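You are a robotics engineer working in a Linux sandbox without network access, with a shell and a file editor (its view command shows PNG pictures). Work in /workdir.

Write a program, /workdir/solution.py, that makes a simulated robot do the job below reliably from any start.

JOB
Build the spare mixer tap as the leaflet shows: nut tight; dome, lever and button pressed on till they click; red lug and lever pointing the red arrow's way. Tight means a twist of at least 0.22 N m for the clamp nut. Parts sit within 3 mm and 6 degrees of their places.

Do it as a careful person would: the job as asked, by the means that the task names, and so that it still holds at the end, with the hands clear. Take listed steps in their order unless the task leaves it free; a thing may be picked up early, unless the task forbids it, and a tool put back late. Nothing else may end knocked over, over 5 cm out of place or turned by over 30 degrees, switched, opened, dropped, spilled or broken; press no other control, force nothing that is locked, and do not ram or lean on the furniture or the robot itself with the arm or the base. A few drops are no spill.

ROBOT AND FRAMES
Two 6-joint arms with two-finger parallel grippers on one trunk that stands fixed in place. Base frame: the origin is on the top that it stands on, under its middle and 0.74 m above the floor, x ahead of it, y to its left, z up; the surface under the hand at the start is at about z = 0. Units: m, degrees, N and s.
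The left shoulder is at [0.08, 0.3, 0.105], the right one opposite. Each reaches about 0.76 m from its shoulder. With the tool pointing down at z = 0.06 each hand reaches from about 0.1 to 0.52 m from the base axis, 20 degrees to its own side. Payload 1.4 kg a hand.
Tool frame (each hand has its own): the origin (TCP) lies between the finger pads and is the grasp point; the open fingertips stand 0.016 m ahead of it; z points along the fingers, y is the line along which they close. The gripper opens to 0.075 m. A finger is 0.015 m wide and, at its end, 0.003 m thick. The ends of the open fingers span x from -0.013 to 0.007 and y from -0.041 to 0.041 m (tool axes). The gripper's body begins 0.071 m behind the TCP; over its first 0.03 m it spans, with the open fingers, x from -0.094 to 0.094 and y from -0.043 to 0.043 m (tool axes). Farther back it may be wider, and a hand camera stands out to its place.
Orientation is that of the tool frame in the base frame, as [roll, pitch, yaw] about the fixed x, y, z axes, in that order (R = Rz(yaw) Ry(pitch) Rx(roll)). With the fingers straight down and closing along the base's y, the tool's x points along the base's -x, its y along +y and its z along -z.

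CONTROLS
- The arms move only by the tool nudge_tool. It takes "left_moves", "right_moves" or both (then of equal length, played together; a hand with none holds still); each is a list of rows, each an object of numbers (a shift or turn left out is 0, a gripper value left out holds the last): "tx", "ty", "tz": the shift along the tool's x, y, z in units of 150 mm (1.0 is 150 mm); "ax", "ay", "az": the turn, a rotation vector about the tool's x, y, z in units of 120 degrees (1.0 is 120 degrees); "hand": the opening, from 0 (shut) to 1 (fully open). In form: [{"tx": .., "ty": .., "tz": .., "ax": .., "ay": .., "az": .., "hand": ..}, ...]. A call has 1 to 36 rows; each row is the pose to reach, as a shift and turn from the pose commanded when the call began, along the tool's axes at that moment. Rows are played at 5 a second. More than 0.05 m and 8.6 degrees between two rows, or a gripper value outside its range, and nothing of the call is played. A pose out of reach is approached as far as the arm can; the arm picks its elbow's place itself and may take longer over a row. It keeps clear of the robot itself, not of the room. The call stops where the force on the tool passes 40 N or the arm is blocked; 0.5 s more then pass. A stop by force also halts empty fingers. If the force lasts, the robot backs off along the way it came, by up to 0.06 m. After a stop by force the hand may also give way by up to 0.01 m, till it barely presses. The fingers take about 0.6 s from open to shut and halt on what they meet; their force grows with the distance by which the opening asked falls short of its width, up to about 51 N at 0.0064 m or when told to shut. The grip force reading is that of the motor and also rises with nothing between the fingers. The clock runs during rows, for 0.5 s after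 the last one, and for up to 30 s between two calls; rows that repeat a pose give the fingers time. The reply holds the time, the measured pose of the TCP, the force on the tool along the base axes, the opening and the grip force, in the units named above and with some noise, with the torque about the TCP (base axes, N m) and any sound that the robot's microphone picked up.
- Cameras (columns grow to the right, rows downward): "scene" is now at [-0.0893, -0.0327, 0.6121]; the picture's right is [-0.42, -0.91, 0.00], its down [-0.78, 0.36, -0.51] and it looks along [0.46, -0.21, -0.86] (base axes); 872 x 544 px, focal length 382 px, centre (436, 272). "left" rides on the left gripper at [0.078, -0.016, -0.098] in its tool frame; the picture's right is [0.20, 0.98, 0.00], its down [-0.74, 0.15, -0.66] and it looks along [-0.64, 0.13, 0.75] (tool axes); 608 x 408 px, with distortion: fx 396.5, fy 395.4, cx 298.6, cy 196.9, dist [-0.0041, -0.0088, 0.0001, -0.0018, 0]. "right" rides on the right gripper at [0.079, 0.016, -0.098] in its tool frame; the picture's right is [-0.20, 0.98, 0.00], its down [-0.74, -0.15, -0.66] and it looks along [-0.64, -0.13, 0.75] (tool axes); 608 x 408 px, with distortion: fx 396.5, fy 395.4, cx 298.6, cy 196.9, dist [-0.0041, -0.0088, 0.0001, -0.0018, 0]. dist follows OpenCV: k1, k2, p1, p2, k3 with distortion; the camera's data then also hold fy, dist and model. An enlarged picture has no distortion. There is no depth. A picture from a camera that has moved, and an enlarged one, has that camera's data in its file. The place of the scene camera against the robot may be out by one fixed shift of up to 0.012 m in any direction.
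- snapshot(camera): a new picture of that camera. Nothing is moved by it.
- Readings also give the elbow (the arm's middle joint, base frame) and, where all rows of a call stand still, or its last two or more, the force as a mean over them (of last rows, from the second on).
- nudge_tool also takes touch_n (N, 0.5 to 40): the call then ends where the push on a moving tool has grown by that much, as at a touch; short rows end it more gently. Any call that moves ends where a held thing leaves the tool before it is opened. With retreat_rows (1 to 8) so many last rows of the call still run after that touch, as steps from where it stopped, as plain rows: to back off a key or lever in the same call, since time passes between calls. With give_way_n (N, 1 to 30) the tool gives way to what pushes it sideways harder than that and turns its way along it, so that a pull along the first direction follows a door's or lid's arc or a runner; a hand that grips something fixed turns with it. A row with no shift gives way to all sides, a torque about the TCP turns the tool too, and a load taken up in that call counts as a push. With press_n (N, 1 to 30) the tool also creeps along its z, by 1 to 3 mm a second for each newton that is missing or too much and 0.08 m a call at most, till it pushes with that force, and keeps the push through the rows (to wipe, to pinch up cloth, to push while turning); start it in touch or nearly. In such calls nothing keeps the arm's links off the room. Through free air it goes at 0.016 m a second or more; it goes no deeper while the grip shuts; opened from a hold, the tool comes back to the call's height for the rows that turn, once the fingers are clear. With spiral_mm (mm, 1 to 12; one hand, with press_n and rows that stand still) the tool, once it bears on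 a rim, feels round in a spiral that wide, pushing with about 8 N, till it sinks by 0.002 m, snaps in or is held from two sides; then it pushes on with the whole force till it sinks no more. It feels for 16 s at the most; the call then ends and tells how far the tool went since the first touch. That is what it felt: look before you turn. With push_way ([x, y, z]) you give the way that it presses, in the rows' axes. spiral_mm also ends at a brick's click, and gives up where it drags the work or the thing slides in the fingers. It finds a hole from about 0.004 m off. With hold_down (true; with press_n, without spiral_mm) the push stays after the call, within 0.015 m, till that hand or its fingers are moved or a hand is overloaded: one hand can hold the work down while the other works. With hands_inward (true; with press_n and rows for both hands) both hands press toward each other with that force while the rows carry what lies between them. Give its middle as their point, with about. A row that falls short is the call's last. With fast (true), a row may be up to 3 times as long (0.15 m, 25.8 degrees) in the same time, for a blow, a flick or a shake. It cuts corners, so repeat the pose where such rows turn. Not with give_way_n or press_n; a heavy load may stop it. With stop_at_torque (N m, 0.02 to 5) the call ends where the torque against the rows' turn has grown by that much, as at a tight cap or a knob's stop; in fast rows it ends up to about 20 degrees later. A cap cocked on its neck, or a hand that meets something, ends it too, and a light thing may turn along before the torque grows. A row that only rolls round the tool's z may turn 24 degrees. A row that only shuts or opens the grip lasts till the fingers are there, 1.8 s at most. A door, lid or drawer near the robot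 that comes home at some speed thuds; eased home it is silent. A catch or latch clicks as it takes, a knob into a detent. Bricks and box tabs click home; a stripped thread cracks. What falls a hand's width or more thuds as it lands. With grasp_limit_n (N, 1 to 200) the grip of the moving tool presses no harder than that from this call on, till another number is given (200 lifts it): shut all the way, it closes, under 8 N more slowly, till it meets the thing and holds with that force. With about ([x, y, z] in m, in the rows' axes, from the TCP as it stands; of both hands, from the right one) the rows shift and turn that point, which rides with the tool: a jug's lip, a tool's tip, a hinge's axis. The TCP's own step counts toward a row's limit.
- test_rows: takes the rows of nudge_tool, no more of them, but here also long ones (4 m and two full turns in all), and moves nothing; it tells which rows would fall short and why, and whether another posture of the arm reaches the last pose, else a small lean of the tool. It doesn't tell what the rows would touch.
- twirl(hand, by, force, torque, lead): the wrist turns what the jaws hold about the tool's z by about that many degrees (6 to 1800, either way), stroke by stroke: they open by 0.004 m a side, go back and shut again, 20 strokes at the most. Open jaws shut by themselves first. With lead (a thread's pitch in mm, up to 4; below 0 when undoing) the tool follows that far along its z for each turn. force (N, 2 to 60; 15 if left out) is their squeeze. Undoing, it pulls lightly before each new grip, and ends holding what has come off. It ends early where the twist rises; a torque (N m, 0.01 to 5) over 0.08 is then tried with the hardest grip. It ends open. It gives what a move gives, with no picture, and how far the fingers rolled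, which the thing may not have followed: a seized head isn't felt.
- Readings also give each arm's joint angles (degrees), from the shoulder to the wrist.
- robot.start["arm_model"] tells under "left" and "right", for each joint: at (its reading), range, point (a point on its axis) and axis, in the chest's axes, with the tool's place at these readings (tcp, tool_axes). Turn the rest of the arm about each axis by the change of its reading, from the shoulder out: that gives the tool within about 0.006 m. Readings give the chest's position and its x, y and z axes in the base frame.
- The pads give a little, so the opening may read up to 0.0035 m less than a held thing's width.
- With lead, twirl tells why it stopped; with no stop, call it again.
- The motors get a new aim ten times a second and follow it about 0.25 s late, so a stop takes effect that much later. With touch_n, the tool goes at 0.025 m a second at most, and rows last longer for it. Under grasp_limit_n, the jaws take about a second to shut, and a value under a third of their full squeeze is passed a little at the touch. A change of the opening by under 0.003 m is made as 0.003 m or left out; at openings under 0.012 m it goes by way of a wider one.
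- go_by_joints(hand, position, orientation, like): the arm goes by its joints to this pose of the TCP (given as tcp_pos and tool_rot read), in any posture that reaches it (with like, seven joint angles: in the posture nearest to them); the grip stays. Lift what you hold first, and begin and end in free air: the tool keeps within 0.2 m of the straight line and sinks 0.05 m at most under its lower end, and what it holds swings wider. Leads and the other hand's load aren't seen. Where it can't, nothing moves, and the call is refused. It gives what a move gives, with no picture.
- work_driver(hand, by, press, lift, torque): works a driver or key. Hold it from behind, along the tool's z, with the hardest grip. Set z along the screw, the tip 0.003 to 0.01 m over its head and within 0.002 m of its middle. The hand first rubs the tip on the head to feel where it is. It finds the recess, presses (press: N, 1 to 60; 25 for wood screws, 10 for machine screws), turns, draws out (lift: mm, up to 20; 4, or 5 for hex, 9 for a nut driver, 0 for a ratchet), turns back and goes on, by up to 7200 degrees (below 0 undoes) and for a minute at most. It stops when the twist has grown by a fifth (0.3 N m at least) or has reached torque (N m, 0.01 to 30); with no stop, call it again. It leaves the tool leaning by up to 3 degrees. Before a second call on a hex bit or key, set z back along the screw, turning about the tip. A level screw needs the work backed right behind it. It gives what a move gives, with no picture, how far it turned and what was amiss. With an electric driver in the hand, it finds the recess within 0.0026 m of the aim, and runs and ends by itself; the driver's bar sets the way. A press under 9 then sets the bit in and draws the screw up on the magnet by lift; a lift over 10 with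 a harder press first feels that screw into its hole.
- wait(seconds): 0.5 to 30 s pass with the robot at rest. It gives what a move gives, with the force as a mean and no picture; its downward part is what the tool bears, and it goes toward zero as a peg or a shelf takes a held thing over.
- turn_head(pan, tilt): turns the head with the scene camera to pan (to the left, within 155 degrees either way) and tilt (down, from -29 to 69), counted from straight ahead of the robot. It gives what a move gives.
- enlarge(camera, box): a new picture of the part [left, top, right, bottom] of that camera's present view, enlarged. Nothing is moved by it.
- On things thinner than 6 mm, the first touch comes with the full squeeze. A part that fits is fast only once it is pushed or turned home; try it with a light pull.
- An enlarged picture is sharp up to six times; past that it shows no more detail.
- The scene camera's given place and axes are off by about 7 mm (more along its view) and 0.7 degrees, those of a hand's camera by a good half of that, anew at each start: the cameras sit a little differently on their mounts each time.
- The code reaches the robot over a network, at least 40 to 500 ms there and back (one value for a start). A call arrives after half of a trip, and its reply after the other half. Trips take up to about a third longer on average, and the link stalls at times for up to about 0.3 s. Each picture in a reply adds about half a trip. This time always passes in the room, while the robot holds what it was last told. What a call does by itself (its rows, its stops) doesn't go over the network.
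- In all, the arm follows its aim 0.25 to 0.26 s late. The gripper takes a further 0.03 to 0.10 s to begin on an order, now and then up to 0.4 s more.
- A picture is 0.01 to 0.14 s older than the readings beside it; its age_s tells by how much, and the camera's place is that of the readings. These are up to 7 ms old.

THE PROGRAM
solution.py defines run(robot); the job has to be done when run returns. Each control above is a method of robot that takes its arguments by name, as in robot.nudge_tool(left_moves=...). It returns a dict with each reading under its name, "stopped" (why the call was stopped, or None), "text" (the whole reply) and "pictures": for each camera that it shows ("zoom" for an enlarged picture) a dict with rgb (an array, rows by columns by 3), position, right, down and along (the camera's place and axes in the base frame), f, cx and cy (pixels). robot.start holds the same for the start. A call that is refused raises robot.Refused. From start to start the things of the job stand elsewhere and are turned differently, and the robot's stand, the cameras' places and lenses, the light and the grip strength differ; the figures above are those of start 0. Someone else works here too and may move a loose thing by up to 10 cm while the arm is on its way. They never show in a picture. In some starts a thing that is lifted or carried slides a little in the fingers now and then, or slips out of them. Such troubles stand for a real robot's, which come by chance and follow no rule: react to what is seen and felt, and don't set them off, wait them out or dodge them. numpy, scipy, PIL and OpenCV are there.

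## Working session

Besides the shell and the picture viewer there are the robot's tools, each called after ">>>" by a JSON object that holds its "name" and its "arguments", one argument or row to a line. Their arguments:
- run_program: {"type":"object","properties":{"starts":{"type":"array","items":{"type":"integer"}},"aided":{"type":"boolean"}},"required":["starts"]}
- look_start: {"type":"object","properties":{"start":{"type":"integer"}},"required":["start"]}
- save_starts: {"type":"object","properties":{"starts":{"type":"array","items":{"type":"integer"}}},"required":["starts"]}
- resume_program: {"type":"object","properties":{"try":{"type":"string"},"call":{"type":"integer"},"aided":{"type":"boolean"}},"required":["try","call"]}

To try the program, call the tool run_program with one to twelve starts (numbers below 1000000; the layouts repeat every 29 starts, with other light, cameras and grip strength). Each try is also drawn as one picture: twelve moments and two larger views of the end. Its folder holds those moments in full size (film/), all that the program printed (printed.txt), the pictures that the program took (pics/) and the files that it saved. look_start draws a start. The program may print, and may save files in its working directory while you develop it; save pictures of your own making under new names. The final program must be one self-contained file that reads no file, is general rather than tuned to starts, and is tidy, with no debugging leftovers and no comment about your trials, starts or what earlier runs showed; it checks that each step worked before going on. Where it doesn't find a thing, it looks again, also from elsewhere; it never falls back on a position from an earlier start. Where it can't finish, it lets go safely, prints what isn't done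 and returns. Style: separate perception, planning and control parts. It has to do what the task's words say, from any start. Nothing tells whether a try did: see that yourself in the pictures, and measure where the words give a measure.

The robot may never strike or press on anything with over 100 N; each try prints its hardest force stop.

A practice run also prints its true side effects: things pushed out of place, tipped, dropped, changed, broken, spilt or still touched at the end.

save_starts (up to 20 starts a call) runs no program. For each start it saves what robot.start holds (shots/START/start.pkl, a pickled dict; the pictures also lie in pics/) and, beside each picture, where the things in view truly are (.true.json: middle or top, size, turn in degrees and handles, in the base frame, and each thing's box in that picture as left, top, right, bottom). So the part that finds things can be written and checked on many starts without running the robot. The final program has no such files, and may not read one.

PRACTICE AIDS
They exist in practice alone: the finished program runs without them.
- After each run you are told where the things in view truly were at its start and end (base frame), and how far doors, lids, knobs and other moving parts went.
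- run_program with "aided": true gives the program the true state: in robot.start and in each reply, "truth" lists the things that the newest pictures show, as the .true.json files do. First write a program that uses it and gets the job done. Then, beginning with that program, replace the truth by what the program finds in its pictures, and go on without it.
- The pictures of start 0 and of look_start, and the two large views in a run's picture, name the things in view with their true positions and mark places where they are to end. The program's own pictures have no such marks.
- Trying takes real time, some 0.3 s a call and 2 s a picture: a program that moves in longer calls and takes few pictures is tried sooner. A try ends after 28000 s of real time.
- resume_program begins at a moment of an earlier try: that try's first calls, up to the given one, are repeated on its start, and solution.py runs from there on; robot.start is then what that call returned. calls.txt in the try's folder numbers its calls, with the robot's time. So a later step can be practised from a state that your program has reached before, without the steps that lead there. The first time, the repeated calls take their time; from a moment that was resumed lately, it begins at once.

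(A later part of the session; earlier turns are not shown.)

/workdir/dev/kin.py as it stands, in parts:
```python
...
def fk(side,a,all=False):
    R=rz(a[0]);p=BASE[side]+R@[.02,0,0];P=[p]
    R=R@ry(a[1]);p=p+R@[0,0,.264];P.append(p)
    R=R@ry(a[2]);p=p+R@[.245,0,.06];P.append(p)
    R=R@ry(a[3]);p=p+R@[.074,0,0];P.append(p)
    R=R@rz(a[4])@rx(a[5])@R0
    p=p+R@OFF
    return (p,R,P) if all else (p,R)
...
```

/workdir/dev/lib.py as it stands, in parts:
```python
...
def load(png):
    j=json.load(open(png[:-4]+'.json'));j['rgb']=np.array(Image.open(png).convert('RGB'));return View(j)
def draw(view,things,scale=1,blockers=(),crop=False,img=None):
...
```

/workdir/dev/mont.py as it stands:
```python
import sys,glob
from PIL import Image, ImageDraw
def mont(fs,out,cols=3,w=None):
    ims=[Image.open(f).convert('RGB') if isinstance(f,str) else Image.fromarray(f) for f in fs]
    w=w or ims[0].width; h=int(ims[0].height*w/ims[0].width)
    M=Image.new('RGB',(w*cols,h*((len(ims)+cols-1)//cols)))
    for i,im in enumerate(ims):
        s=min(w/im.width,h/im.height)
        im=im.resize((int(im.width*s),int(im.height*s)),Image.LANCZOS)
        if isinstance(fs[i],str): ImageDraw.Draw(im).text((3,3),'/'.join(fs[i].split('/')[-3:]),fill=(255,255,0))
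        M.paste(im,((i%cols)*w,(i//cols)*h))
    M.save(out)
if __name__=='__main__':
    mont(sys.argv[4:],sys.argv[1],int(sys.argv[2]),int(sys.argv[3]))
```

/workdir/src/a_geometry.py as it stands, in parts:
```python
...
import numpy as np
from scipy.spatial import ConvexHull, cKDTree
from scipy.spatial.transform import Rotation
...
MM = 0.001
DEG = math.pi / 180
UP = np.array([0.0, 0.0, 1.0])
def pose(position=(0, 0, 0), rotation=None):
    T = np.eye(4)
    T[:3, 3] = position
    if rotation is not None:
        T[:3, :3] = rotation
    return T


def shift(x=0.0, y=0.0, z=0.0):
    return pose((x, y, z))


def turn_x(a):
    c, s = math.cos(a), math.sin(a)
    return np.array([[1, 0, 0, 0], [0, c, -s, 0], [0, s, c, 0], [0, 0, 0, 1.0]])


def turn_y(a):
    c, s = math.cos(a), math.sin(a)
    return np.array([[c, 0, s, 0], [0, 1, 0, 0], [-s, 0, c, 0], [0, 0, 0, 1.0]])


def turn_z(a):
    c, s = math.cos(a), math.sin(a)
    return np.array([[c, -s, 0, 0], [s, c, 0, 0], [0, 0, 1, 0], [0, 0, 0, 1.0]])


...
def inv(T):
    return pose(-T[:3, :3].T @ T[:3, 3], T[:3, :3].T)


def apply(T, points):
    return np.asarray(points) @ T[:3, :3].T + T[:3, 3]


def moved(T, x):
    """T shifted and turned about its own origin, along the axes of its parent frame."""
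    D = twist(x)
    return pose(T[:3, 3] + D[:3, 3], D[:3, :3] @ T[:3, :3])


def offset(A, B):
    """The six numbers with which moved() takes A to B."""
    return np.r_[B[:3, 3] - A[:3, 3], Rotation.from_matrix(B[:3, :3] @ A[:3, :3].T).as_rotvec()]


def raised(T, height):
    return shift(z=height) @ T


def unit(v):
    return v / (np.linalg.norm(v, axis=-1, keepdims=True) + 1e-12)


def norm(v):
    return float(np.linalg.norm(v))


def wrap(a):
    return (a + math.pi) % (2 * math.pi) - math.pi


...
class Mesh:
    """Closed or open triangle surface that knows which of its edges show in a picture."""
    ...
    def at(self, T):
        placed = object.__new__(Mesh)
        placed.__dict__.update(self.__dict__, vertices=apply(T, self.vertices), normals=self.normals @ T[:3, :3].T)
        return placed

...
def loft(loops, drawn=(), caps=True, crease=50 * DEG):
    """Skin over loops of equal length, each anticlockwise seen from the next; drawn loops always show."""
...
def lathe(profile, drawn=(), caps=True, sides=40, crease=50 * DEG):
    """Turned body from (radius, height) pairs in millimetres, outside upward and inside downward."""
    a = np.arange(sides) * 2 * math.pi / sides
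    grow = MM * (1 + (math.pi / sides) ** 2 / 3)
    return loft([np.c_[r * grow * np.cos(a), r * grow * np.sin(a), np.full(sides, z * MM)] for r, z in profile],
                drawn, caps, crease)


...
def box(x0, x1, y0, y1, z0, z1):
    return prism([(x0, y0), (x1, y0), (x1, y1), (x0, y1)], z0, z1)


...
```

```bash
cd /workdir; cat > src/b_shapes.py <<'E'


# ======================================================================================
# SHAPES of the parts, the fixtures and the fingers, in millimetres
# A part's frame has its origin under its axis and x toward its lug, handle or nozzle.
# ======================================================================================

def block(x0, x1, y0, y1, z0, z1, rounding=0.0):
    """Solid for collision tests: (pose, half sizes, radius of the upright corners)."""
    low, high = np.array([x0, y0, z0]) * MM, np.array([x1, y1, z1]) * MM
    return pose((low + high) / 2), (high - low) / 2, rounding * MM


def disc(radius, z0, z1, x=0.0, y=0.0):
    return block(x - radius, x + radius, y - radius, y + radius, z0, z1, radius)


def rod(a, b, radius):
    """Round solid between two (x, z) points."""
    (x0, z0), (x1, z1) = a, b
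    T = shift((x0 + x1) / 2 * MM, 0, (z0 + z1) / 2 * MM) @ turn_y(math.atan2(x1 - x0, z1 - z0))
    return T, np.array([radius, radius, math.hypot(x1 - x0, z1 - z0) / 2 + 1]) * MM, radius * MM


def placed(solids, T):
    return [(T @ where, half, rounding) for where, half, rounding in solids]


def circle(radius, z, count=12, x=0.0, y=0.0):
    a = (np.arange(count) + 0.5) * 2 * math.pi / count
    return np.c_[x + radius * np.cos(a), y + radius * np.sin(a), np.full(count, z)]


def stadium(half_width, half_length):
    a = np.linspace(0, math.pi, 17)
    end = np.c_[half_width * np.cos(a), half_length - half_width + half_width * np.sin(a)]
    return np.vstack([end, -end])


def slab(levels):
    """Plate with round ends, from (half width, half length, height) levels."""
    return loft([np.c_[stadium(w, n), np.full(34, z)] * MM for w, n, z in levels], crease=60 * DEG)


def hole(radius, top, depth=0.0, y=0.0):
    """Rim of a hole in a flat face, and the far part of its lower rim."""
    rim = lathe([(radius + 0.3, top + 0.05), (radius, top + 0.05)], drawn=(1,), caps=False, rims=False)
    if depth:
        rim = rim + lathe([(radius, top), (radius, top - depth)], drawn=(1,), caps=False, rims=False).sunk(depth * MM)
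    return rim.at(shift(y=y * MM))


def pipe(path, sides=16):
    """Bent pipe along (x, z, radius) stations."""
    path = np.array(path, float)
    runs = unit(np.diff(path[:, :2], axis=0))
    tangents = unit(np.vstack([runs[:1], runs[1:] + runs[:-1], runs[-1:]]))
    a = np.arange(sides) * 2 * math.pi / sides
    return loft([np.c_[x - tz * r * np.sin(a), r * np.cos(a), z + tx * r * np.sin(a)] * MM
                 for (x, z, r), (tx, tz) in zip(path, tangents)], crease=70 * DEG)


class Shape:
    """What a thing looks like (mesh) and what it is in the way of (solids)."""

    def __init__(self, name, mesh, solids):
        self.name, self.mesh, self.solids = name, mesh, solids
        self.top = float(mesh.vertices[:, 2].max())
        self.middle = (mesh.vertices.min(0) + mesh.vertices.max(0)) / 2
        self.radius = float(np.linalg.norm(mesh.vertices - self.middle, axis=1).max())
        self.skin = np.vstack([skin_of(solid) for solid in solids])


def skin_of(solid):
    """Points spread over the rims of a solid."""
    T, half, rounding = solid
    a = np.arange(8) * math.pi / 4 + math.pi / 8
    way = np.c_[np.cos(a), np.sin(a)]
    corners = np.sign(way) * (half[:2] - rounding) + way * rounding
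    rim = np.vstack([np.linspace(p, q, max(1, int(norm(p - q) / 0.025)), endpoint=False)
                     for p, q in zip(corners, np.roll(corners, 1, axis=0))])
    heights = np.linspace(-half[2], half[2], 2 + int(half[2] / 0.02))
    return apply(T, np.vstack([np.c_[rim, np.full(len(rim), z)] for z in heights]))


DECK = 40.9
POST_TOP = 127.0
PIN_Y = 95.75
SPOUT_PATH = [(21, 17.8, 11.0), (62, 52.0, 11.9), (100, 85.5, 13.0), (120, 99.8, 13.9), (140, 109.0, 15.3),
              (157, 112.5, 16.2), (169, 109.0, 16.3), (176, 100.0, 16.4), (178, 92.0, 16.5)]


def board_mesh():
    mesh = box(-80, 80, -150, 150, 4.3, DECK) + lathe(
        [(18.75, DECK), (18.75, 68.2), (18.75, 70.7), (18.75, 97.3), (18.75, 99.7), (18.75, 112.3), (17.8, 113.3),
         (17.8, 124.2), (16.5, POST_TOP), (14.9, POST_TOP), (14.3, 126.2), (14.3, 102)],
        drawn=(1, 2, 3, 4, 10), crease=80 * DEG)
    for side in (-1, 1):
        mesh += box(13.8, 17.6, *sorted((side * 3.6, side * 6.0)), 113.1, 127.2)
        mesh += lathe([(2.77, DECK), (2.77, DECK + 6.7), (1.2, DECK + 10.7)], sides=12).at(shift(y=side * PIN_Y * MM))
    arrow = np.array([(53.5, -11, DECK + 0.1), (73.5, 0, DECK + 0.1), (53.5, 11, DECK + 0.1)]) * MM
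    return mesh + Mesh(arrow, [(0, 1, 2)], [(0, 1), (1, 2), (0, 2)])


def lever_mesh():
    hub = lathe([(18, 0), (18, 17), (16, 21.3), (3.1, 22.4), (3.1, 28), (2.5, 28.8)], drawn=(2,), crease=70 * DEG)
    stations = [(16, 7.1, 13.5, 19.5), (61, 7.1, 26.5, 32.5), (68.4, 4.4, 29.3, 33.8)]
    return hub + loft([np.array([(x, -y, a), (x, y, a), (x, y, b), (x, -y, b)]) * MM for x, y, a, b in stations])


def leaflet_mesh():
    return loft([np.array([(-96.5, y, 0), (0, y, 265), (96.5, y, 0)]) * MM for y in (-210, 210)], crease=20 * DEG)


BOARD = Shape("board", board_mesh(),
              [block(-80, 80, -150, 150, 0, DECK), disc(18.75, DECK, POST_TOP),
               disc(3, DECK, DECK + 11, y=PIN_Y), disc(3, DECK, DECK + 11, y=-PIN_Y)])
LEAFLET = Shape("leaflet", leaflet_mesh(),
                placed([block(0, 30, -212, 212, -5, 284)], shift(x=-98 * MM) @ turn_y(20 * DEG))
                + [block(-30, 98, -212, 212, 0, 190)])
STAND = Shape("spout stand", box(-36, 194, -36, 36, 0, 14) + lathe([(17.5, 14), (17.5, 57)]),
              [block(-36, 194, -36, 36, 0, 14), disc(17.5, 14, 57)])
REST = Shape("plate rest", box(-85, 85, 58, 70, 0, 14) + box(-85, 85, -70, -58, 0, 14),
             [block(-85, 85, 58, 70, 0, 14), block(-85, 85, -70, -58, 0, 14), block(-7, 7, -60, 60, 0, 10)])
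GASKET = Shape("gasket",
               slab([(28, 127, 0), (28, 127, 4)]) + hole(19.4, 4) + hole(3.5, 4, y=PIN_Y) + hole(3.5, 4, y=-PIN_Y),
               [block(-28, 28, -127, 127, 0, 4, 28)])
PLATE = Shape("deck plate", slab([(27.5, 126, 0), (27.5, 126, 7.5), (26.6, 125.1, 10), (24.5, 123, 11)]) + hole(19.4, 11),
              [block(-27.5, 27.5, -126, 126, 0, 11, 27.5)])
RING = Shape("bearing ring",
             lathe([(19.1, 7.2), (19.1, 0), (24, 0), (24, 7.3), (23.3, 8), (19.9, 8), (19.1, 7.2)],
                   drawn=(0, 4), caps=False, crease=60 * DEG),
             [disc(24, 0, 8)])
SPOUT = Shape("spout",
              lathe([(19.3, 40.6), (19.3, 0), (24.6, 0), (24.6, 40.4), (23.2, 41.4), (20, 41.4), (19.3, 40.6)],
                    drawn=(0, 3), caps=False, crease=80 * DEG) + pipe(SPOUT_PATH),
              [disc(24.6, 0, 41.4)] + [rod(a[:2], b[:2], b[2]) for a, b in zip(*[
                  [SPOUT_PATH[k] for k in stations] for stations in ((0, 2, 4, 6), (2, 4, 6, 8))])])
CARTRIDGE = Shape("cartridge",
                  lathe([(14, 0), (14, 25.6), (13.2, 26.4), (9.1, 26.4), (9.1, 31), (8.3, 31.8)],
                        drawn=(1,), crease=80 * DEG)
                  + box(-3.5, 3.5, -5.1, 5.1, 31.8, 51.5) + box(13, 17.3, -2.9, 2.9, 9, 21),
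                  [disc(14, 0, 26.4), disc(9.1, 26.4, 31.8), block(-3.5, 3.5, -5.1, 5.1, 31.8, 51.5),
                   block(13, 17.3, -2.9, 2.9, 9, 21)])
NUT = Shape("clamp nut", lathe([(21.4, 0), (21.4, 16.6), (20.3, 17.7), (9.6, 17.7), (9.6, 13.7)],
                               drawn=(2, 3, 4), crease=80 * DEG), [disc(21.5, 0, 18)])
DOME = Shape("dome", lathe([(25, 0), (25, 16), (24.2, 21.5), (21.2, 24.2), (17, 25.7), (9.7, 25.7), (9.7, 20.9)],
                           crease=80 * DEG), [disc(25, 0, 26)])
LEVER = Shape("lever", lever_mesh(), [disc(18, 0, 22), disc(3.1, 22, 28.8), rod((16, 16.5), (68, 31), 7)])
BUTTON = Shape("button", lathe([(8.5, 0), (8.5, 8.2), (5, 9.9), (0.3, 10.5)], drawn=(1,), crease=80 * DEG),
               [disc(8.5, 0, 10.5)])

# Sections of a finger: z, back edge x, inner face y at the back and at the front, outer face y at the front.
FINGER_SECTIONS = [(-62.8, -95.4, 4.7, 3.8, 21.4), (-50, -93.2, 3.5, 3.1, 21.5), (-40, -57.1, 2.5, 2.5, 17.5),
                   (-28, -43.3, 1.2, 1.7, 12.6), (-16, -30.7, 0, 1, 7.55), (-6, -24, 0, 1, 5.07),
                   (4, -17.1, 0, 1, 3.56), (16.4, -5.1, 0, 0.7, 1.3)]
FINGER_FRONT = 6.5
FINGERTIP = np.array([1.0, 0.0, 16.3]) * MM
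FULL_OPENING = 75 * MM


def finger_mesh(side):
    loops = [np.array([(back, y_back, z), (FINGER_FRONT, y_front, z), (FINGER_FRONT, outer, z),
                       (back, min(outer, y_back + 10), z)]) for z, back, y_back, y_front, outer in FINGER_SECTIONS]
    return loft([(loop * (1, side, 1))[::side] * MM for loop in loops])


FINGERS = {side: finger_mesh(side) for side in (1, -1)}


def fingers_at(opening):
    return FINGERS[1].at(shift(y=opening / 2)) + FINGERS[-1].at(shift(y=-opening / 2))
E
python3 - <<'E'
s=open('/workdir/src/b_shapes.py').read()
s=s.replace('''def hole(radius, top, depth=0.0, y=0.0):
    """Rim of a hole in a flat face, and the far part of its lower rim."""
    rim = lathe([(radius + 0.3, top + 0.05), (radius, top + 0.05)], drawn=(1,), caps=False, rims=False)
    if depth:
        rim = rim + lathe([(radius, top), (radius, top - depth)], drawn=(1,), caps=False, rims=False).sunk(depth * MM)
    return rim.at(shift(y=y * MM))
''','''def hole(radius, top, y=0.0):
    """Rim of a hole in a flat face."""
    return lathe([(radius + 0.3, top + 0.05), (radius, top + 0.05)], drawn=(1,), caps=False).at(shift(y=y * MM))
''')
open('/workdir/src/b_shapes.py','w').write(s)
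E
cat > src/d_kinematics.py <<'E'


# ======================================================================================
# KINEMATICS of one arm in the frame of its own base; all functions take stacks of inputs
# ======================================================================================

ARM_BASES = {"left": shift(0.06, 0.3, 0.105), "right": shift(0.06, -0.3, 0.105)}
SHOULDER, UPPER_ARM, FOREARM, WRIST = 0.02, 0.264, (0.245, 0.06), 0.074
TOOL_OFFSET = np.array([0.044, 0.0, 0.1663])
TOOL_AXES = np.array([[0, 0, 1.0], [0, 1, 0], [-1, 0, 0]])
JOINT_LOW = np.array([-140, -80, -84, -88, -88, -118]) * DEG
JOINT_HIGH = np.array([140, 110, 66, 88, 88, 118]) * DEG
JOINT_STIFFNESS = np.array([80, 80, 80, 10, 10, 10.0])


def turns(axis, angles):
    """Stack of rotation matrices about the x (0), y (1) or z (2) axis."""
    R = np.zeros(np.shape(angles) + (3, 3))
    i, j = (axis + 1) % 3, (axis + 2) % 3
    R[..., axis, axis] = 1
    R[..., i, i] = R[..., j, j] = np.cos(angles)
    R[..., j, i] = np.sin(angles)
    R[..., i, j] = -R[..., j, i]
    return R


def forward(q):
    """Tool pose, the points of shoulder, elbow, forearm end and wrist, and the axis of the fifth joint."""
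    swing, upper, fore, pitch = q[..., 0], q[..., 1], q[..., 1:3].sum(-1), q[..., 1:4].sum(-1)
    out = np.cumsum([SHOULDER + 0 * upper, UPPER_ARM * np.sin(upper),
                     FOREARM[0] * np.cos(fore) + FOREARM[1] * np.sin(fore), WRIST * np.cos(pitch)], axis=0)
    high = np.cumsum([0 * upper, UPPER_ARM * np.cos(upper),
                      FOREARM[1] * np.cos(fore) - FOREARM[0] * np.sin(fore), -WRIST * np.sin(pitch)], axis=0)
    points = np.moveaxis(np.stack([out * np.cos(swing), out * np.sin(swing), high], -1), 0, -2)
    link = turns(2, swing) @ turns(1, pitch)
    T = np.zeros(q.shape[:-1] + (4, 4))
    T[..., :3, :3] = link @ turns(2, q[..., 4]) @ turns(0, q[..., 5]) @ TOOL_AXES
    T[..., :3, 3] = points[..., 3, :] + T[..., :3, :3] @ TOOL_OFFSET
    T[..., 3, 3] = 1
    return T, points, link[..., 2]


def inverse(T):
    """Joint angles for tool poses; not-a-number where they are out of reach."""
    R = T[..., :3, :3]
    wrist = T[..., :3, 3] - R @ TOOL_OFFSET
    swing = np.arctan2(wrist[..., 1], wrist[..., 0])
    M = turns(2, -swing) @ R @ TOOL_AXES.T
    pitch = np.arctan2(-M[..., 2, 0], M[..., 0, 0])
    out = np.hypot(wrist[..., 0], wrist[..., 1]) - SHOULDER - WRIST * np.cos(pitch)
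    high = wrist[..., 2] + WRIST * np.sin(pitch)
    fore = math.hypot(*FOREARM)
    cosine = (out ** 2 + high ** 2 - UPPER_ARM ** 2 - fore ** 2) / (2 * UPPER_ARM * fore)
    bend = np.arccos(np.where(np.abs(cosine) <= 1, cosine, np.nan))
    upper = np.arctan2(out, high) - np.arctan2(fore * np.sin(bend), UPPER_ARM + fore * np.cos(bend))
    elbow = bend - math.pi / 2 + math.atan2(FOREARM[1], FOREARM[0])
    return np.stack([swing, upper, elbow, pitch - upper - elbow, np.arcsin(np.clip(M[..., 1, 0], -1, 1)),
                     np.arctan2(-M[..., 1, 2], M[..., 1, 1])], -1)


def joint_margin(q):
    """Least distance of any joint from its end."""
    return np.nan_to_num(np.minimum(q - JOINT_LOW, JOINT_HIGH - q).min(-1), nan=-9.0)


def jacobian(q, point):
    """Shift of a point that rides on the tool, and turn of the tool, for each joint (6 x 6)."""
    T, points, fifth = forward(q)
    level = np.array([-math.sin(q[0]), math.cos(q[0]), 0])
    axes = np.array([UP, level, level, level, fifth, T[:3, 2]])
    origins = np.vstack([np.zeros(3), points, points[3]])
    return np.vstack([np.cross(axes, point - origins).T, axes.T])


def tool_axes(heading, lean):
    """Tool pose with the fingers down, leaning forward toward the heading."""
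    return turn_z(heading) @ turn_y(-lean) @ np.diag([-1.0, 1, -1, 1])


def hand_balls():
    """Balls (x, y, z, radius in metres) that cover the hand, and which finger (-1, 0, 1) moves each."""
    finger = [(5, 1.3, 15, 1.4), (-4, 1.3, 15, 1.4), (5, 1.6, 9, 1.7), (-9, 1.6, 9, 1.7), (4.5, 2.2, 2, 2.3),
              (-16, 2.2, 2, 2.3), (3.5, 3, -7, 3.1), (-22, 3, -7, 3.1), (2.5, 4.2, -17, 4.3), (-14, 4.2, -17, 4.3),
              (-29, 4.2, -17, 4.3), (0.5, 7.2, -29, 6), (-20, 7, -29, 6), (-39, 7, -29, 6), (-1, 10.5, -42, 8),
              (-28, 10, -42, 8), (-54, 9, -45, 7), (-72, 9, -50, 7), (-3, 13, -59, 10), (-30, 13, -59, 10),
              (-60, 13, -59, 10), (-89, 10, -55, 8)]
    body = [(x, y, -78, 12) for x in (-2, -23, -44, -65, -86) for y in (-34, 0, 34)]
    body += [(-44, 0, -105, 32), (-84, 0, -98, 20), (-44, 0, -140, 32), (5, 0, -121, 10), (30, 0, -119, 13),
             (55, 0, -117, 16), (87, 14, -111, 23), (87, -14, -111, 23)]
    balls = np.array(finger + [(x, -y, z, r) for x, y, z, r in finger] + body) * MM
    return balls, np.repeat([1, -1, 0], [len(finger), len(finger), len(body)])


HAND_BALLS, BALL_FINGER = hand_balls()
# Balls on the links: shares of shoulder, elbow, forearm end and wrist, offset along the fifth joint, radius.
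LINK_BALLS = np.array([(0.75, 0.25, 0, 0, 0, 0.045), (0.5, 0.5, 0, 0, 0, 0.045), (0.25, 0.75, 0, 0, 0, 0.045),
                       (0, 1, 0, 0, 0, 0.06), (0, 0.75, 0.25, 0, 0, 0.065), (0, 0.5, 0.5, 0, 0, 0.055),
                       (0, 0.25, 0.75, 0, 0, 0.045), (0, 0, 1, 0, 0, 0.045), (0, 0, 0, 1, 0, 0.04),
                       (0, 0, 0, 1, 0.06, 0.042)])


class ArmModel:
    """One arm as it truly stands: its base, joint zeros and camera mount differ from what it reports."""

    SPREAD = np.r_[0.015, 0.008, 0.004, 0.012, 0.015, 0.012,
                   1e-4, 0.008, 0.008, 0.05, 0.05, 0.05,
                   0.0005, 0.0005, 0.0005, 0.004, 0.004, 0.004]

    def __init__(self, side, mount):
        self.side, self.seen_mount, self.sightings = side, mount, []
        self.adopt(np.zeros(len(self.SPREAD)))

    def adopt(self, x):
        self.x = x
        self.base, self.zeros, self.mount = moved(ARM_BASES[self.side], x[:6]), x[6:12], moved(self.seen_mount, x[12:])

    def tool(self, q):
        """True tool poses at these joint readings."""
        return self.base @ forward(q + self.zeros)[0]

    def joints(self, T):
        """Joint readings at which the tool truly has these poses."""
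        return inverse(inv(self.base) @ T) - self.zeros

    def margin(self, q):
        return np.minimum(joint_margin(q), joint_margin(q + self.zeros))

    def balls(self, q, opening):
        """Centres and radii of the balls that cover hand and links."""
        T, points, fifth = forward(q + self.zeros)
        local = HAND_BALLS[:, :3] + np.multiply.outer(np.multiply.outer(opening, BALL_FINGER), (0, 0.5, 0))
        hand = local @ np.swapaxes(T[..., :3, :3], -1, -2) + T[..., None, :3, 3]
        links = LINK_BALLS[:, :4] @ points + LINK_BALLS[:, 4:5] * fifth[..., None, :]
        return apply(self.base, np.concatenate([hand, links], -2)), np.r_[HAND_BALLS[:, 3], LINK_BALLS[:, 5]]

    def learn(self, q, seen, truth, weights):
        """Takes in that a thing with the pose truth showed at the pose seen (camera frame), and refits."""
        self.sightings.append((q, seen, truth, weights))
        qs, seens, truths, weights = (np.array(column) for column in zip(*self.sightings))

        def misses(x):
            self.adopt(x)
            T = self.tool(qs) @ self.mount @ seens
            turn = Rotation.from_matrix(T[:, :3, :3] @ truths[:, :3, :3].transpose(0, 2, 1)).as_rotvec()
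            miss = (np.c_[T[:, :3, 3] - truths[:, :3, 3], turn] * weights).ravel()
            return np.r_[miss / (1 + (miss / 2.5) ** 2) ** 0.25, x / self.SPREAD]

        self.adopt(least_squares(misses, self.x, x_scale=self.SPREAD, max_nfev=15).x)
E
sed -i 's/^from scipy.spatial import ConvexHull, cKDTree/from scipy.optimize import least_squares\nfrom scipy.spatial import ConvexHull/' src/a_geometry.py
cd dev; cat > v.py <<'E'
from lib import *
import kin
q=np.array([.3,.2,-.1,1.2,.2,.5]);T=ARM_BASES['left']@forward(q)[0];print(T,kin.fk('left',q),inverse(inv(ARM_BASES['left'])@T))
J=jacobian(q,forward(q)[0][:3,3]);print(abs(J-np.array([offset(forward(q)[0],forward(q+e)[0])/1e-6 for e in np.eye(6)*1e-6]).T).max())
# calibrate start 8 with the new model, then check shapes on close-ups
DATA=pickle.load(open('/tmp/caldata.pkl','rb'));A={}
for (st,side),(X,mx,mi,obs,B) in DATA.items():
    m=ArmModel(side,moved(X,mx));t=time.time()
    for k,(a,g,T,inf) in enumerate(obs):
        Tn=T@shift(z=-.0043)@shift(z=.08)
        m.learn(a,Tn,raised(B,.08),1/np.r_[[.0005]*3,[.0018]*3])
        if k in(1,3,5,8,17):
            e=np.array([offset(raised(B,.08),m.tool(a)@m.mount@T@shift(z=.0757)) for a,g,T,_ in obs]);print(st,side,k+1,(np.sqrt((e**2).mean(0))*np.r_[[1e3]*3,[1/DEG]*3]).round(2),round(time.time()-t,2))
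    A[st,side]=m
pickle.dump({k:(m.seen_mount,m.x) for k,m in A.items()},open('cal2.pkl','wb'))
E
python3 v.py
```

```text
[[-0.971   0.1426  0.1917  0.3759]
 [ 0.1915  0.9444  0.2673  0.4539]
 [-0.143   0.2962 -0.9444  0.1643]
 [ 0.      0.      0.      1.    ]] (array([0.3759, 0.4539, 0.1643]), array([[-0.971 ,  0.1426,  0.1917],
       [ 0.1915,  0.9444,  0.2673],
       [-0.143 ,  0.2962, -0.9444]])) [ 0.3  0.2 -0.1  1.2  0.2  0.5]
1.579367892023953e-07
8 right 2 [1.17 1.16 1.01 0.44 0.47 0.22] 0.06
8 right 4 [0.89 0.65 0.5  0.19 0.11 0.14] 0.12
8 right 6 [0.87 0.64 0.52 0.1  0.12 0.14] 0.19
8 right 9 [0.73 0.61 0.39 0.11 0.13 0.14] 0.28
8 right 18 [0.67 0.58 0.3  0.11 0.11 0.14] 0.51
8 left 2 [1.4  0.9  0.44 0.13 0.13 0.17] 0.05
8 left 4 [1.25 0.57 0.35 0.1  0.1  0.16] 0.1
8 left 6 [1.1  0.58 0.34 0.1  0.11 0.15] 0.15
8 left 9 [1.06 0.57 0.36 0.08 0.11 0.15] 0.24
8 left 18 [0.95 0.52 0.37 0.08 0.1  0.14] 0.51
11 right 2 [0.52 1.25 0.52 0.12 0.21 0.13] 0.08
11 right 4 [0.48 0.52 0.36 0.11 0.13 0.15] 0.13
11 right 6 [0.48 0.55 0.38 0.11 0.12 0.12] 0.18
11 right 9 [0.53 0.54 0.33 0.1  0.1  0.11] 0.26
11 right 18 [0.48 0.39 0.28 0.1  0.1  0.11] 0.49
11 left 2 [0.53 0.81 0.45 0.17 0.2  0.18] 0.06
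11 left 4 [0.56 0.8  0.47 0.15 0.22 0.15] 0.11
11 left 6 [0.55 0.67 0.27 0.15 0.11 0.11] 0.17
11 left 9 [0.51 0.5  0.31 0.12 0.11 0.11] 0.25
11 left 18 [0.49 0.48 0.27 0.1  0.11 0.1 ] 0.48
19 right 2 [1.37 1.16 1.29 0.31 0.25 0.13] 0.07
19 right 4 [0.63 0.67 0.74 0.17 0.12 0.12] 0.12
19 right 6 [0.56 0.55 0.46 0.14 0.11 0.12] 0.19
19 right 9 [0.45 0.48 0.4  0.11 0.08 0.12] 0.27
19 right 18 [0.42 0.42 0.37 0.09 0.08 0.12] 0.5
19 left 2 [0.65 0.79 0.52 0.11 0.11 0.13] 0.07
19 left 4 [0.55 0.47 0.58 0.13 0.11 0.14] 0.12
19 left 6 [0.56 0.46 0.5  0.13 0.11 0.12] 0.17
19 left 9 [0.55 0.48 0.46 0.1  0.1  0.12] 0.25
19 left 18 [0.52 0.44 0.34 0.1  0.09 0.11] 0.47
```

```bash
cd /workdir; cat > src/f_planning.py <<'E'


# ======================================================================================
# PLANNING: the room, free paths through it, and the grasps with which a part gets home
# ======================================================================================

FAR = 0.05
BACK_OFF = 0.045
HOVER = 0.008
ROBOT_SOLIDS = [disc(58, 0, 70), disc(30, 0, 700)]
FINGERTIP_BALLS = np.r_[(BALL_FINGER != 0) & (HAND_BALLS[:, 2] > -0.01), np.zeros(len(LINK_BALLS), bool)]


def distance(solids, points, radii=0.0):
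    """Gap between each ball and the nearest solid, FAR at the most."""
    flat = points.reshape(-1, 3).astype(np.float32)
    reach = FAR + np.max(radii)
    gaps = np.full(len(flat), reach, np.float32)
    if not len(flat):
        return gaps.reshape(points.shape[:-1])
    columns, low, high = flat.T.copy(), flat.min(0), flat.max(0)
    for T, half, rounding in solids:
        middle, size = T[:3, 3], np.abs(T[:3, :3]) @ half + reach
        if (middle + size < low).any() or (middle - size > high).any():
            continue
        near = np.flatnonzero(np.abs(columns[0] - middle[0]) < size[0])
        for axis in (1, 2):
            near = near[np.abs(columns[axis, near] - middle[axis]) < size[axis]]
        x, y, z = (np.abs((flat[near] - middle) @ T[:3, :3]) - (half - (rounding, rounding, 0))).T
        side = np.hypot(np.maximum(x, 0), np.maximum(y, 0)) + np.minimum(np.maximum(x, y), 0) - rounding
        gap = np.hypot(np.maximum(side, 0), np.maximum(z, 0)) + np.minimum(np.maximum(side, z), 0)
        gaps[near] = np.minimum(gaps[near], gap)
    return np.minimum(gaps.reshape(points.shape[:-1]) - radii, FAR)


def carried(T, points):
    """The points (n x 3) under each pose of a stack."""
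    return points @ np.swapaxes(T[..., :3, :3], -1, -2) + T[..., None, :3, 3]


class Thing:
    """A shape at a pose; fitted once it is part of the tap."""

    def __init__(self, shape, T):
        self.shape, self.T, self.fitted = shape, T, False

    def solids(self):
        return placed(self.shape.solids, self.T)

    def middle(self):
        return apply(self.T, self.shape.middle)


class Room:
    """What is known to stand on the table, the walls round it, and where the arms are."""

    def __init__(self):
        self.things, self.walls, self.arms, self.postures = [], [], {}, {}
        self.mat = None

    def all(self, shape):
        return [thing for thing in self.things if thing.shape is shape]

    def solids(self, without=(), fitted=True):
        return ROBOT_SOLIDS + self.walls + [solid for thing in self.things if thing not in without
                                            and (fitted or not thing.fitted) for solid in thing.solids()]

    def arm_solids(self, side, q):
        centres, radii = self.arms[side].balls(q, FULL_OPENING)
        chosen = np.r_[0, np.flatnonzero(BALL_FINGER < 0)[0], np.flatnonzero(radii > 0.02)]
        return [(pose(c), np.full(3, max(r, 0.04)), max(r, 0.04)) for c, r in zip(centres[chosen], radii[chosen])] \
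            + placed([disc(55, -105, 40), block(-38, 38, -102, 102, -105, -95)], self.arms[side].base)

    def space(self, side, without=(), other=None):
        """The free space of one arm, with the other one where it is or at the given joints."""
        idle = "left" if side == "right" else "right"
        others = self.arm_solids(idle, self.postures[idle] if other is None else other)
        return Space(self.arms[side], self.solids(without) + others, self.solids(without, fitted=False) + others)


class Space:
    """Collision tests for one arm."""

    def __init__(self, arm, solids, loose):
        self.arm, self.loose = arm, loose
        self.solids = solids + placed([block(-38, 38, -102, 102, -105, -98)], arm.base)
        self.column = placed([disc(46, -105, 50)], arm.base)

    def gaps(self, q, opening):
        """Gap of each ball of hand and links to the room, the table and the arm's own column."""
        centres, radii = self.arm.balls(q, opening)
        gaps = np.minimum(distance(self.solids, centres, radii), centres[..., 2] - radii)
        hand = len(HAND_BALLS)
        wary = radii[:hand] + np.where(HAND_BALLS[:, 0] > 0.08, 0.018, 0)
        gaps[..., :hand] = np.minimum(gaps[..., :hand], distance(self.column, centres[..., :hand, :], wary))
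        return gaps

    def load_gap(self, T, shape, solids=None):
        """Least gap of a shape at these poses."""
        centres = carried(T, shape.skin)
        return distance((self.solids if solids is None else solids) + self.column, centres).min(-1)

    def crowding(self, q, opening):
        """Cost of standing at these joints: nothing in free air, infinite in collision."""
        gaps = self.gaps(q, opening)
        cost = (np.clip(1 - gaps / np.where(FINGERTIP_BALLS, 0.005, 0.014), 0, 1) ** 2 *
                np.where(FINGERTIP_BALLS, 0.25, 1.5)).sum(-1)
        return np.where((gaps > np.where(FINGERTIP_BALLS, -0.0004, 0.002)).all(-1), cost, np.inf)

    def clearance(self, q, opening, load):
        gap = self.gaps(q, opening).min(-1)
        if load is not None:
            shape, held = load
            T = self.arm.tool(q) @ held
            gap = np.minimum(gap, np.minimum(self.load_gap(T, shape), carried(T, shape.skin)[..., 2].min(-1)))
        return gap

    def path(self, start, goal, opening, load=None, margin=0.022):
        """Corner points of a free way between two sets of joints, or None."""
        ends = np.array([start, goal])
        end_gaps, end_points = self.clearance(ends, opening, load), self.arm.tool(ends)[:, :3, 3]

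        def free(q):
            away = np.linalg.norm(self.arm.tool(q)[:, None, :3, 3] - end_points, axis=2)
            needed = np.minimum(margin, (0.7 * np.maximum(end_gaps, 0) + np.minimum(end_gaps, 0) + 0.2 * away).min(1))
            return self.clearance(q, opening, load) >= needed - 0.0005

        def passable(a, b):
            return free(np.linspace(a, b, 3 + int(np.abs(a - b).max() / 0.02))).all()

        if passable(start, goal):
            return [start, goal]
        chance = np.random.default_rng(0)
        for count, scatter in ((250, 0.25), (700, 0.5)):
            share = np.clip(chance.uniform(-0.4, 1.4, (count, 1)), 0, 1)
            size = scatter * chance.uniform(0.15, 1.2, (count, 1))
            nodes = start + share * (goal - start) + size * (chance.normal(size=(count, 6)) * (0.7, 1, 1, 1, 0.6, 1)
                                                             - (0, 0.6, 0.2, 0.2, 0, 0))
            nodes = nodes[self.arm.margin(nodes) > 2 * DEG]
            nodes = np.vstack([ends, nodes[free(nodes)][:160]])
            lengths = np.linalg.norm((nodes[:, None] - nodes) * (1.3, 1.3, 1, 0.7, 0.7, 0.5), axis=2) + 0.12
            checked = set()
            for _ in range(400):
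                before = dijkstra(lengths, indices=0, return_predecessors=True)[1]
                if before[1] < 0:
                    break
                chain = [1]
                while chain[-1]:
                    chain.append(before[chain[-1]])
                for a, b in zip(chain, chain[1:]):
                    if (a, b) not in checked and not passable(nodes[a], nodes[b]):
                        lengths[a, b] = lengths[b, a] = np.inf
                        break
                    checked.add((a, b))
                else:
                    return list(nodes[chain[::-1]])
        return self.path(start, goal, opening, load, margin / 2) if margin > 0.008 else None

    def posture_cost(self, stations):
        """Cost of tool poses that follow each other: stations are (stack of poses, opening or None)."""
        joints = [self.arm.joints(T) for T, _ in stations]
        margin = np.min([self.arm.margin(q) for q in joints], axis=0)
        cost = np.where(margin > 2 * DEG, 3 * np.clip(1 - margin / (10 * DEG), 0, 1) ** 2, np.inf)
        cost += 0.3 * np.nan_to_num(joints[0][:, 5] / 2) ** 2
        for q, (_, opening) in zip(joints, stations):
            if opening is not None:
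                alive = np.isfinite(cost)
                cost[alive] += self.crowding(q[alive], opening[alive]) / 2
        return cost


def opened(width):
    return np.minimum(width + 0.016, FULL_OPENING)


class Grasps:
    """Tool poses in a part's frame; grasps of one family differ only by the part's own symmetry."""

    def __init__(self, shape, rows):
        T, width, cost, family = (np.array(column) for column in zip(*rows))
        balls = HAND_BALLS[:, :3] + np.multiply.outer(np.multiply.outer(width + 0.002, BALL_FINGER), (0, 0.5, 0))
        gaps = distance(shape.solids, balls @ np.swapaxes(T[:, :3, :3], 1, 2) + T[:, None, :3, 3], HAND_BALLS[:, 3])
        keep = (gaps > np.where(BALL_FINGER != 0, -0.0005, 0.006)).all(1)
        self.T, self.width, self.cost = T[keep], width[keep], cost[keep]
        self.family = np.unique(family[keep], return_inverse=True)[1]
        self.first = np.unique(self.family, return_index=True)[1]
        mouth = -np.einsum("nji,nj->ni", self.T[:, :3, :3], self.T[:, :3, 3]) - (0.079, 0, -0.098)
        slope = np.arctan2(-mouth[:, 0], mouth[:, 2])
        self.sees_mouth = (slope > 24 * DEG) & (slope < 58 * DEG) & (np.abs(mouth[:, 1]) < 0.45 * mouth[:, 2])


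def pinch(heading, lean, lowest, x=0.0, y=0.0):
    """Tool pose with the fingertips' middle over (x, y) and their lowest corner at that height (millimetres)."""
    return shift(x * MM, y * MM, (lowest + 5.7 * abs(math.sin(lean))) * MM) @ tool_axes(heading, lean) @ pose(-FINGERTIP)


LEANS = np.arange(-15, 41, 5) * DEG
HEADINGS = np.arange(0, 360, 10) * DEG


def lean_cost(lean):
    return ((lean - 15 * DEG) / (25 * DEG)) ** 2 * 0.6


def round_grasps(shape, width, lowest, symmetric=True):
    return Grasps(shape, [(pinch(h, lean, lowest), width * MM, lean_cost(lean), i if symmetric else i * 100 + k)
                          for i, lean in enumerate(LEANS) for k, h in enumerate(HEADINGS)])


def plate_grasps(shape, width, lowest):
    return Grasps(shape, [(turn_z(flip) @ pinch(90 * DEG, lean, lowest, y=-behind), width * MM,
                           lean_cost(lean) + behind / 40, i * 100 + behind)
                          for i, lean in enumerate(LEANS) for behind in (0, 20, 35) for flip in (0, math.pi)])


def stem_grasps():
    rows = [(pinch(k * 90 * DEG, lean, 34), (7.0 if k % 2 else 10.2) * MM, lean_cost(lean) + 0.3 * (1 - k % 2))
            for lean in LEANS for k in range(4)]
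    return Grasps(CARTRIDGE, [row + (k,) for k, row in enumerate(rows)])


def spout_grasps():
    rows = [(pinch(h * DEG, lean * DEG, 10), 49.2 * MM, 0.3 * abs(math.sin(h * DEG)) * 4)
            for h in (-20, -10, 0, 10, 20, 160, 170, 180, 190, 200) for lean in range(-30, 71, 5)]
    for x, z, radius in ((48, 40.3, 11.6), (70, 59, 12.1), (92, 78.5, 12.8)):
        for flip in (0, math.pi):
            for roll in range(-90, 91, 15):
                for lean in range(-40, 51, 10):
                    T = shift(x * MM, 0, z * MM) @ turn_y(-40.5 * DEG) @ turn_x(roll * DEG)
                    rows.append((T @ pinch(flip, lean * DEG, -14), 2 * radius * MM, 1.0 + abs(roll) / 60))
    return Grasps(SPOUT, [row + (k,) for k, row in enumerate(rows)])


class Step:
    """One picture of the leaflet: heights (mm) are those of the part's origin as it starts to go on, and at home."""

    def __init__(self, shape, grasps, entry, home, yaws, squeeze, release=0.0, rest=np.eye(4)):
        self.shape, self.grasps, self.entry, self.home, self.yaws = shape, grasps, entry * MM, home * MM, np.array(yaws)
        self.squeeze, self.release, self.rest = squeeze, release * MM, rest

    def targets(self, board):
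        return np.array([board @ shift(z=self.home + self.release) @ turn_z(yaw) for yaw in self.yaws])

    def yaw_costs(self):
        return np.abs(wrap(self.yaws)) * (0.8 if self.shape is SPOUT else 0)


def leaflet_steps():
    rings = round_grasps(RING, 48, 1.0)
    lying = shift(z=12.3 * MM) @ turn_y(30 * DEG)
    return [Step(GASKET, plate_grasps(GASKET, 56, -2.5), POST_TOP, DECK, (0, math.pi), 20, release=3.5),
            Step(PLATE, plate_grasps(PLATE, 55, -1.0), POST_TOP, DECK + 4, (0, math.pi), 50),
            Step(RING, rings, POST_TOP, DECK + 15, HEADINGS, 25, release=1),
            Step(SPOUT, spout_grasps(), POST_TOP, DECK + 23, HEADINGS, 60, rest=lying),
            Step(RING, rings, POST_TOP, DECK + 64.4, HEADINGS, 25, release=1),
            Step(CARTRIDGE, stem_grasps(), POST_TOP, 101.5, (0,), 30),
            Step(NUT, round_grasps(NUT, 43, 4.0), 153, 122, HEADINGS, 30),
            Step(DOME, round_grasps(DOME, 50, 4.0), 153, 113.5, HEADINGS, 60),
            Step(LEVER, round_grasps(LEVER, 36, 3.0, symmetric=False), 153, 140.5, (0,), 60),
            Step(BUTTON, round_grasps(BUTTON, 17, 1.2), 169.5, 162.5, HEADINGS, 60)]


def lift_of(T):
    """How far a thing is raised straight up: off its peg if it sits on one."""
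    return 0.055 if T[2, 3] > 0.011 and T[2, 2] > 0.98 else 0.025


def taking_costs(space, T, grasps, chosen):
    """Cost of taking (or setting down) a thing at pose T with each chosen grasp."""
    at, width = T @ grasps.T[chosen], grasps.width[chosen]
    return space.posture_cost([(at, opened(width)), (at @ shift(z=-BACK_OFF / 2), opened(width)),
                               (at @ shift(z=-BACK_OFF), opened(width)), (raised(at, lift_of(T)), width)])


def fitting_costs(space, step, board, grips, widths):
    """Cost of fitting a part held by each grip (tool in the part's frame), for each of the step's yaws."""
    targets = step.targets(board)
    rise = step.entry + HOVER - step.home - step.release
    gap = np.minimum(space.load_gap(targets, step.shape, space.loose),
                     space.load_gap(raised(targets, rise), step.shape, space.loose))
    extra = step.yaw_costs() + np.where(gap > 0.006, 2 * np.clip(1 - gap / 0.04, 0, 1) ** 2, np.inf)
    at, width = (targets[None] @ grips[:, None]).reshape(-1, 4, 4), np.repeat(widths, len(targets))
    cost = space.posture_cost([(at, opened(width)), (raised(at, rise), width), (raised(at, rise / 2), width),
                               (at @ shift(z=-BACK_OFF), opened(width))])
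    return cost.reshape(len(grips), -1) + extra


def free_spots(room, thing, rest):
    """Poses on the mat at which the thing could be set down, and how cramped each is."""
    turns_ = [turn_z(a) @ rest for a in (HEADINGS[::3] if thing.shape in (SPOUT, CARTRIDGE, LEVER) else [0])]
    spots = np.array([shift(x, y) @ turned for x in np.arange(0.12, 0.55, 0.035) for y in np.arange(-0.65, 0.65, 0.035)
                      for turned in turns_])
    skins = carried(spots, thing.shape.skin)
    bases = [solid for arm in room.arms.values() for solid in placed([block(-60, 60, -110, 110, -105, 50)], arm.base)]
    gap = distance(room.solids([thing]) + bases, skins).min(1)
    on_mat = (skins[:, :, :2] @ room.mat[:, :2].T + room.mat[:, 2] < -0.04).all((1, 2))
    keep = (gap > 0.018) & on_mat
    return spots[keep], 2 * (1 - gap[keep] / FAR) ** 2


class Carry:
    """Which arm takes a part with which grasp, and the spot at which it is set down if it can't go home at once."""

    def __init__(self, cost, side, grasp, spot=None):
        self.cost, self.side, self.grasp, self.spot = cost, side, grasp, spot


def plan_carry(room, thing, step, board, parked, banned=()):
    """The cheapest way home for a part: at once, or by way of a spot on the mat. None if there is none."""
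    grasps, spaces, takes, fits, plans = step.grasps, {}, {}, {}, []
    for side, idle in (("left", "right"), ("right", "left")):
        spaces[side] = space = room.space(side, [thing], parked[idle])
        takes[side] = grasps.cost + taking_costs(space, thing.T, grasps, slice(None))
        takes[side][[grasp for who, grasp in banned if who == side]] = np.inf
        fits[side] = np.full(len(grasps.first), np.inf)
        first = grasps.first[grasps.sees_mouth[grasps.first]]
        fits[side][grasps.family[first]] = fitting_costs(space, step, board, grasps.T[first], grasps.width[first]).min(1)
        total = takes[side] + fits[side][grasps.family]
        plans.append(Carry(total.min(), side, int(total.argmin())))
    if min(plan.cost for plan in plans) > 5.5 and thing.shape not in (GASKET, PLATE):
        plans += plan_relays(room, thing, step, spaces, takes, fits)
    best = min(plans, key=lambda plan: plan.cost)
    return best if np.isfinite(best.cost) else None


def plan_relays(room, thing, step, spaces, takes, fits):
    grasps = step.grasps
    spots, cramped = free_spots(room, thing, step.rest)
    low = carried(step.rest @ grasps.T, HAND_BALLS[:, :3])[:, :, 2].min(1) < 0.0005
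    legs = []
    for leg, count in (("down", 40), ("up", 40)):
        options = {}
        for side, space in spaces.items():
            if leg == "down":
                by_family = np.full(len(grasps.first), np.inf)
                np.minimum.at(by_family, grasps.family, takes[side])
            else:
                by_family = fits[side] + grasps.cost[grasps.first]
            cost = np.where(low, np.inf, by_family[grasps.family])
            if len(grasps.first) < 20:
                cost[np.arange(len(cost)) % 3 > 0] = np.inf
            chosen = np.argsort(cost)[:min(count, np.isfinite(cost).sum())]
            if len(chosen):
                at = (spots[:, None] @ grasps.T[chosen]).reshape(-1, 4, 4)
                reach = space.posture_cost([(at, None), (raised(at, 0.03), None)]).reshape(len(spots), -1)
                options[side] = chosen, cost[chosen], (reach + cost[chosen]).min(1)
        if not options:
            return []
        legs.append(options)
    hopes = cramped + sum(np.min([hope for _, _, hope in options.values()], axis=0) for options in legs)
    hopes += np.linalg.norm(spots[:, :2, 3] - thing.T[:2, 3], axis=1)
    plans = []
    for k in np.argsort(hopes)[:min(150, np.isfinite(hopes).sum())]:
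        if plans and min(plan.cost for plan in plans) < hopes[k] + 3.0:
            break
        best = []
        for options in legs:
            costs = [(cost + taking_costs(spaces[side], spots[k], grasps, chosen), side, chosen)
                     for side, (chosen, cost, _) in options.items()]
            best.append(min((c.min(), side, chosen[c.argmin()]) for c, side, chosen in costs))
        (down, side, grasp), (up, _, _) = best
        kin = np.flatnonzero(grasps.family == grasps.family[grasp])
        taken = kin[takes[side][kin].argmin()]
        plans.append(Carry(down + up + cramped[k] + 2.0, side, int(taken),
                           spots[k] @ grasps.T[grasp] @ inv(grasps.T[taken])))
    return plans
E
sed -i 's/^from scipy.spatial import ConvexHull/from scipy.sparse.csgraph import dijkstra\nfrom scipy.spatial import ConvexHull/' src/a_geometry.py
cat >> dev/lib.py <<'E'
TRUE_SHAPES={'mixer tap body':BOARD,'deck gasket':GASKET,'deck plate':PLATE,'swivel spout':SPOUT,'bearing ring':RING,'tap cartridge':CARTRIDGE,'clamp nut':NUT,'dome cover':DOME,'steel lever':LEVER,'lever button':BUTTON,'spout stand':STAND,'leaflet':LEAFLET,'plate rest':REST}
def thing_of(t):
    sh=TRUE_SHAPES[t['name']];yaw=t['yaw']*DEG
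    if sh in(STAND,): R=turn_z(yaw)
    elif sh is REST: R=turn_z(yaw)
    elif sh is LEAFLET: R=turn_z(yaw+90*DEG)
    else: R=turn_z(yaw-90*DEG)
    mid=sh.middle
    if sh is SPOUT:
        mid=np.array([.0855,0,.063]);R=R@(turn_y(t['tilt']*DEG) if t['tilt']<60 else turn_x(90*DEG))
    T=pose(t['centre'])@R@pose(-mid)
    if sh is not SPOUT and t['tilt']<3: T[2,3]=t['foot_top_z'][0]
    return Thing(sh,T)
def layout(st):
    out=[]
    for c in('scene','left','right'):
        for t in json.load(open(f'/workdir/shots/{st}/pics/000_{c}.true.json'))['things']:
            if t['name'] in TRUE_SHAPES and abs(t['centre'][1])<.8 and not any(o['name']==t['name'] and o['centre']==t['centre'] for o in out): out.append(t)
    return [thing_of(t) for t in out]
E
cd dev; cat > v.py <<'E'
from lib import *
ims=[]
for st in (4,12,16,17,19,22):
    v=load(f'../shots/{st}/pics/000_scene.png');L=layout(st)
    ims.append(draw(v,[(t.shape.mesh,inv(v.T)@t.T) for t in L]))
mont(ims,'/tmp/a.png',2,872)
for st in range(29):
    L=layout(st);print(st,[s.name for s in TRUE_SHAPES.values() if sum(t.shape is s for t in L)<(2 if s is RING else 1)],end='; ')
E
python3 v.py
```

```text
0 ['bearing ring']; 1 []; 2 []; 3 []; 4 []; 5 []; 6 ['leaflet']; 7 []; 8 []; 9 ['leaflet']; 10 []; 11 []; 12 ['dome']; 13 []; 14 []; 15 []; 16 []; 17 []; 18 []; 19 []; 20 []; 21 []; 22 []; 23 []; 24 []; 25 ['spout stand', 'leaflet']; 26 ['lever']; 27 []; 28 []; 
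```

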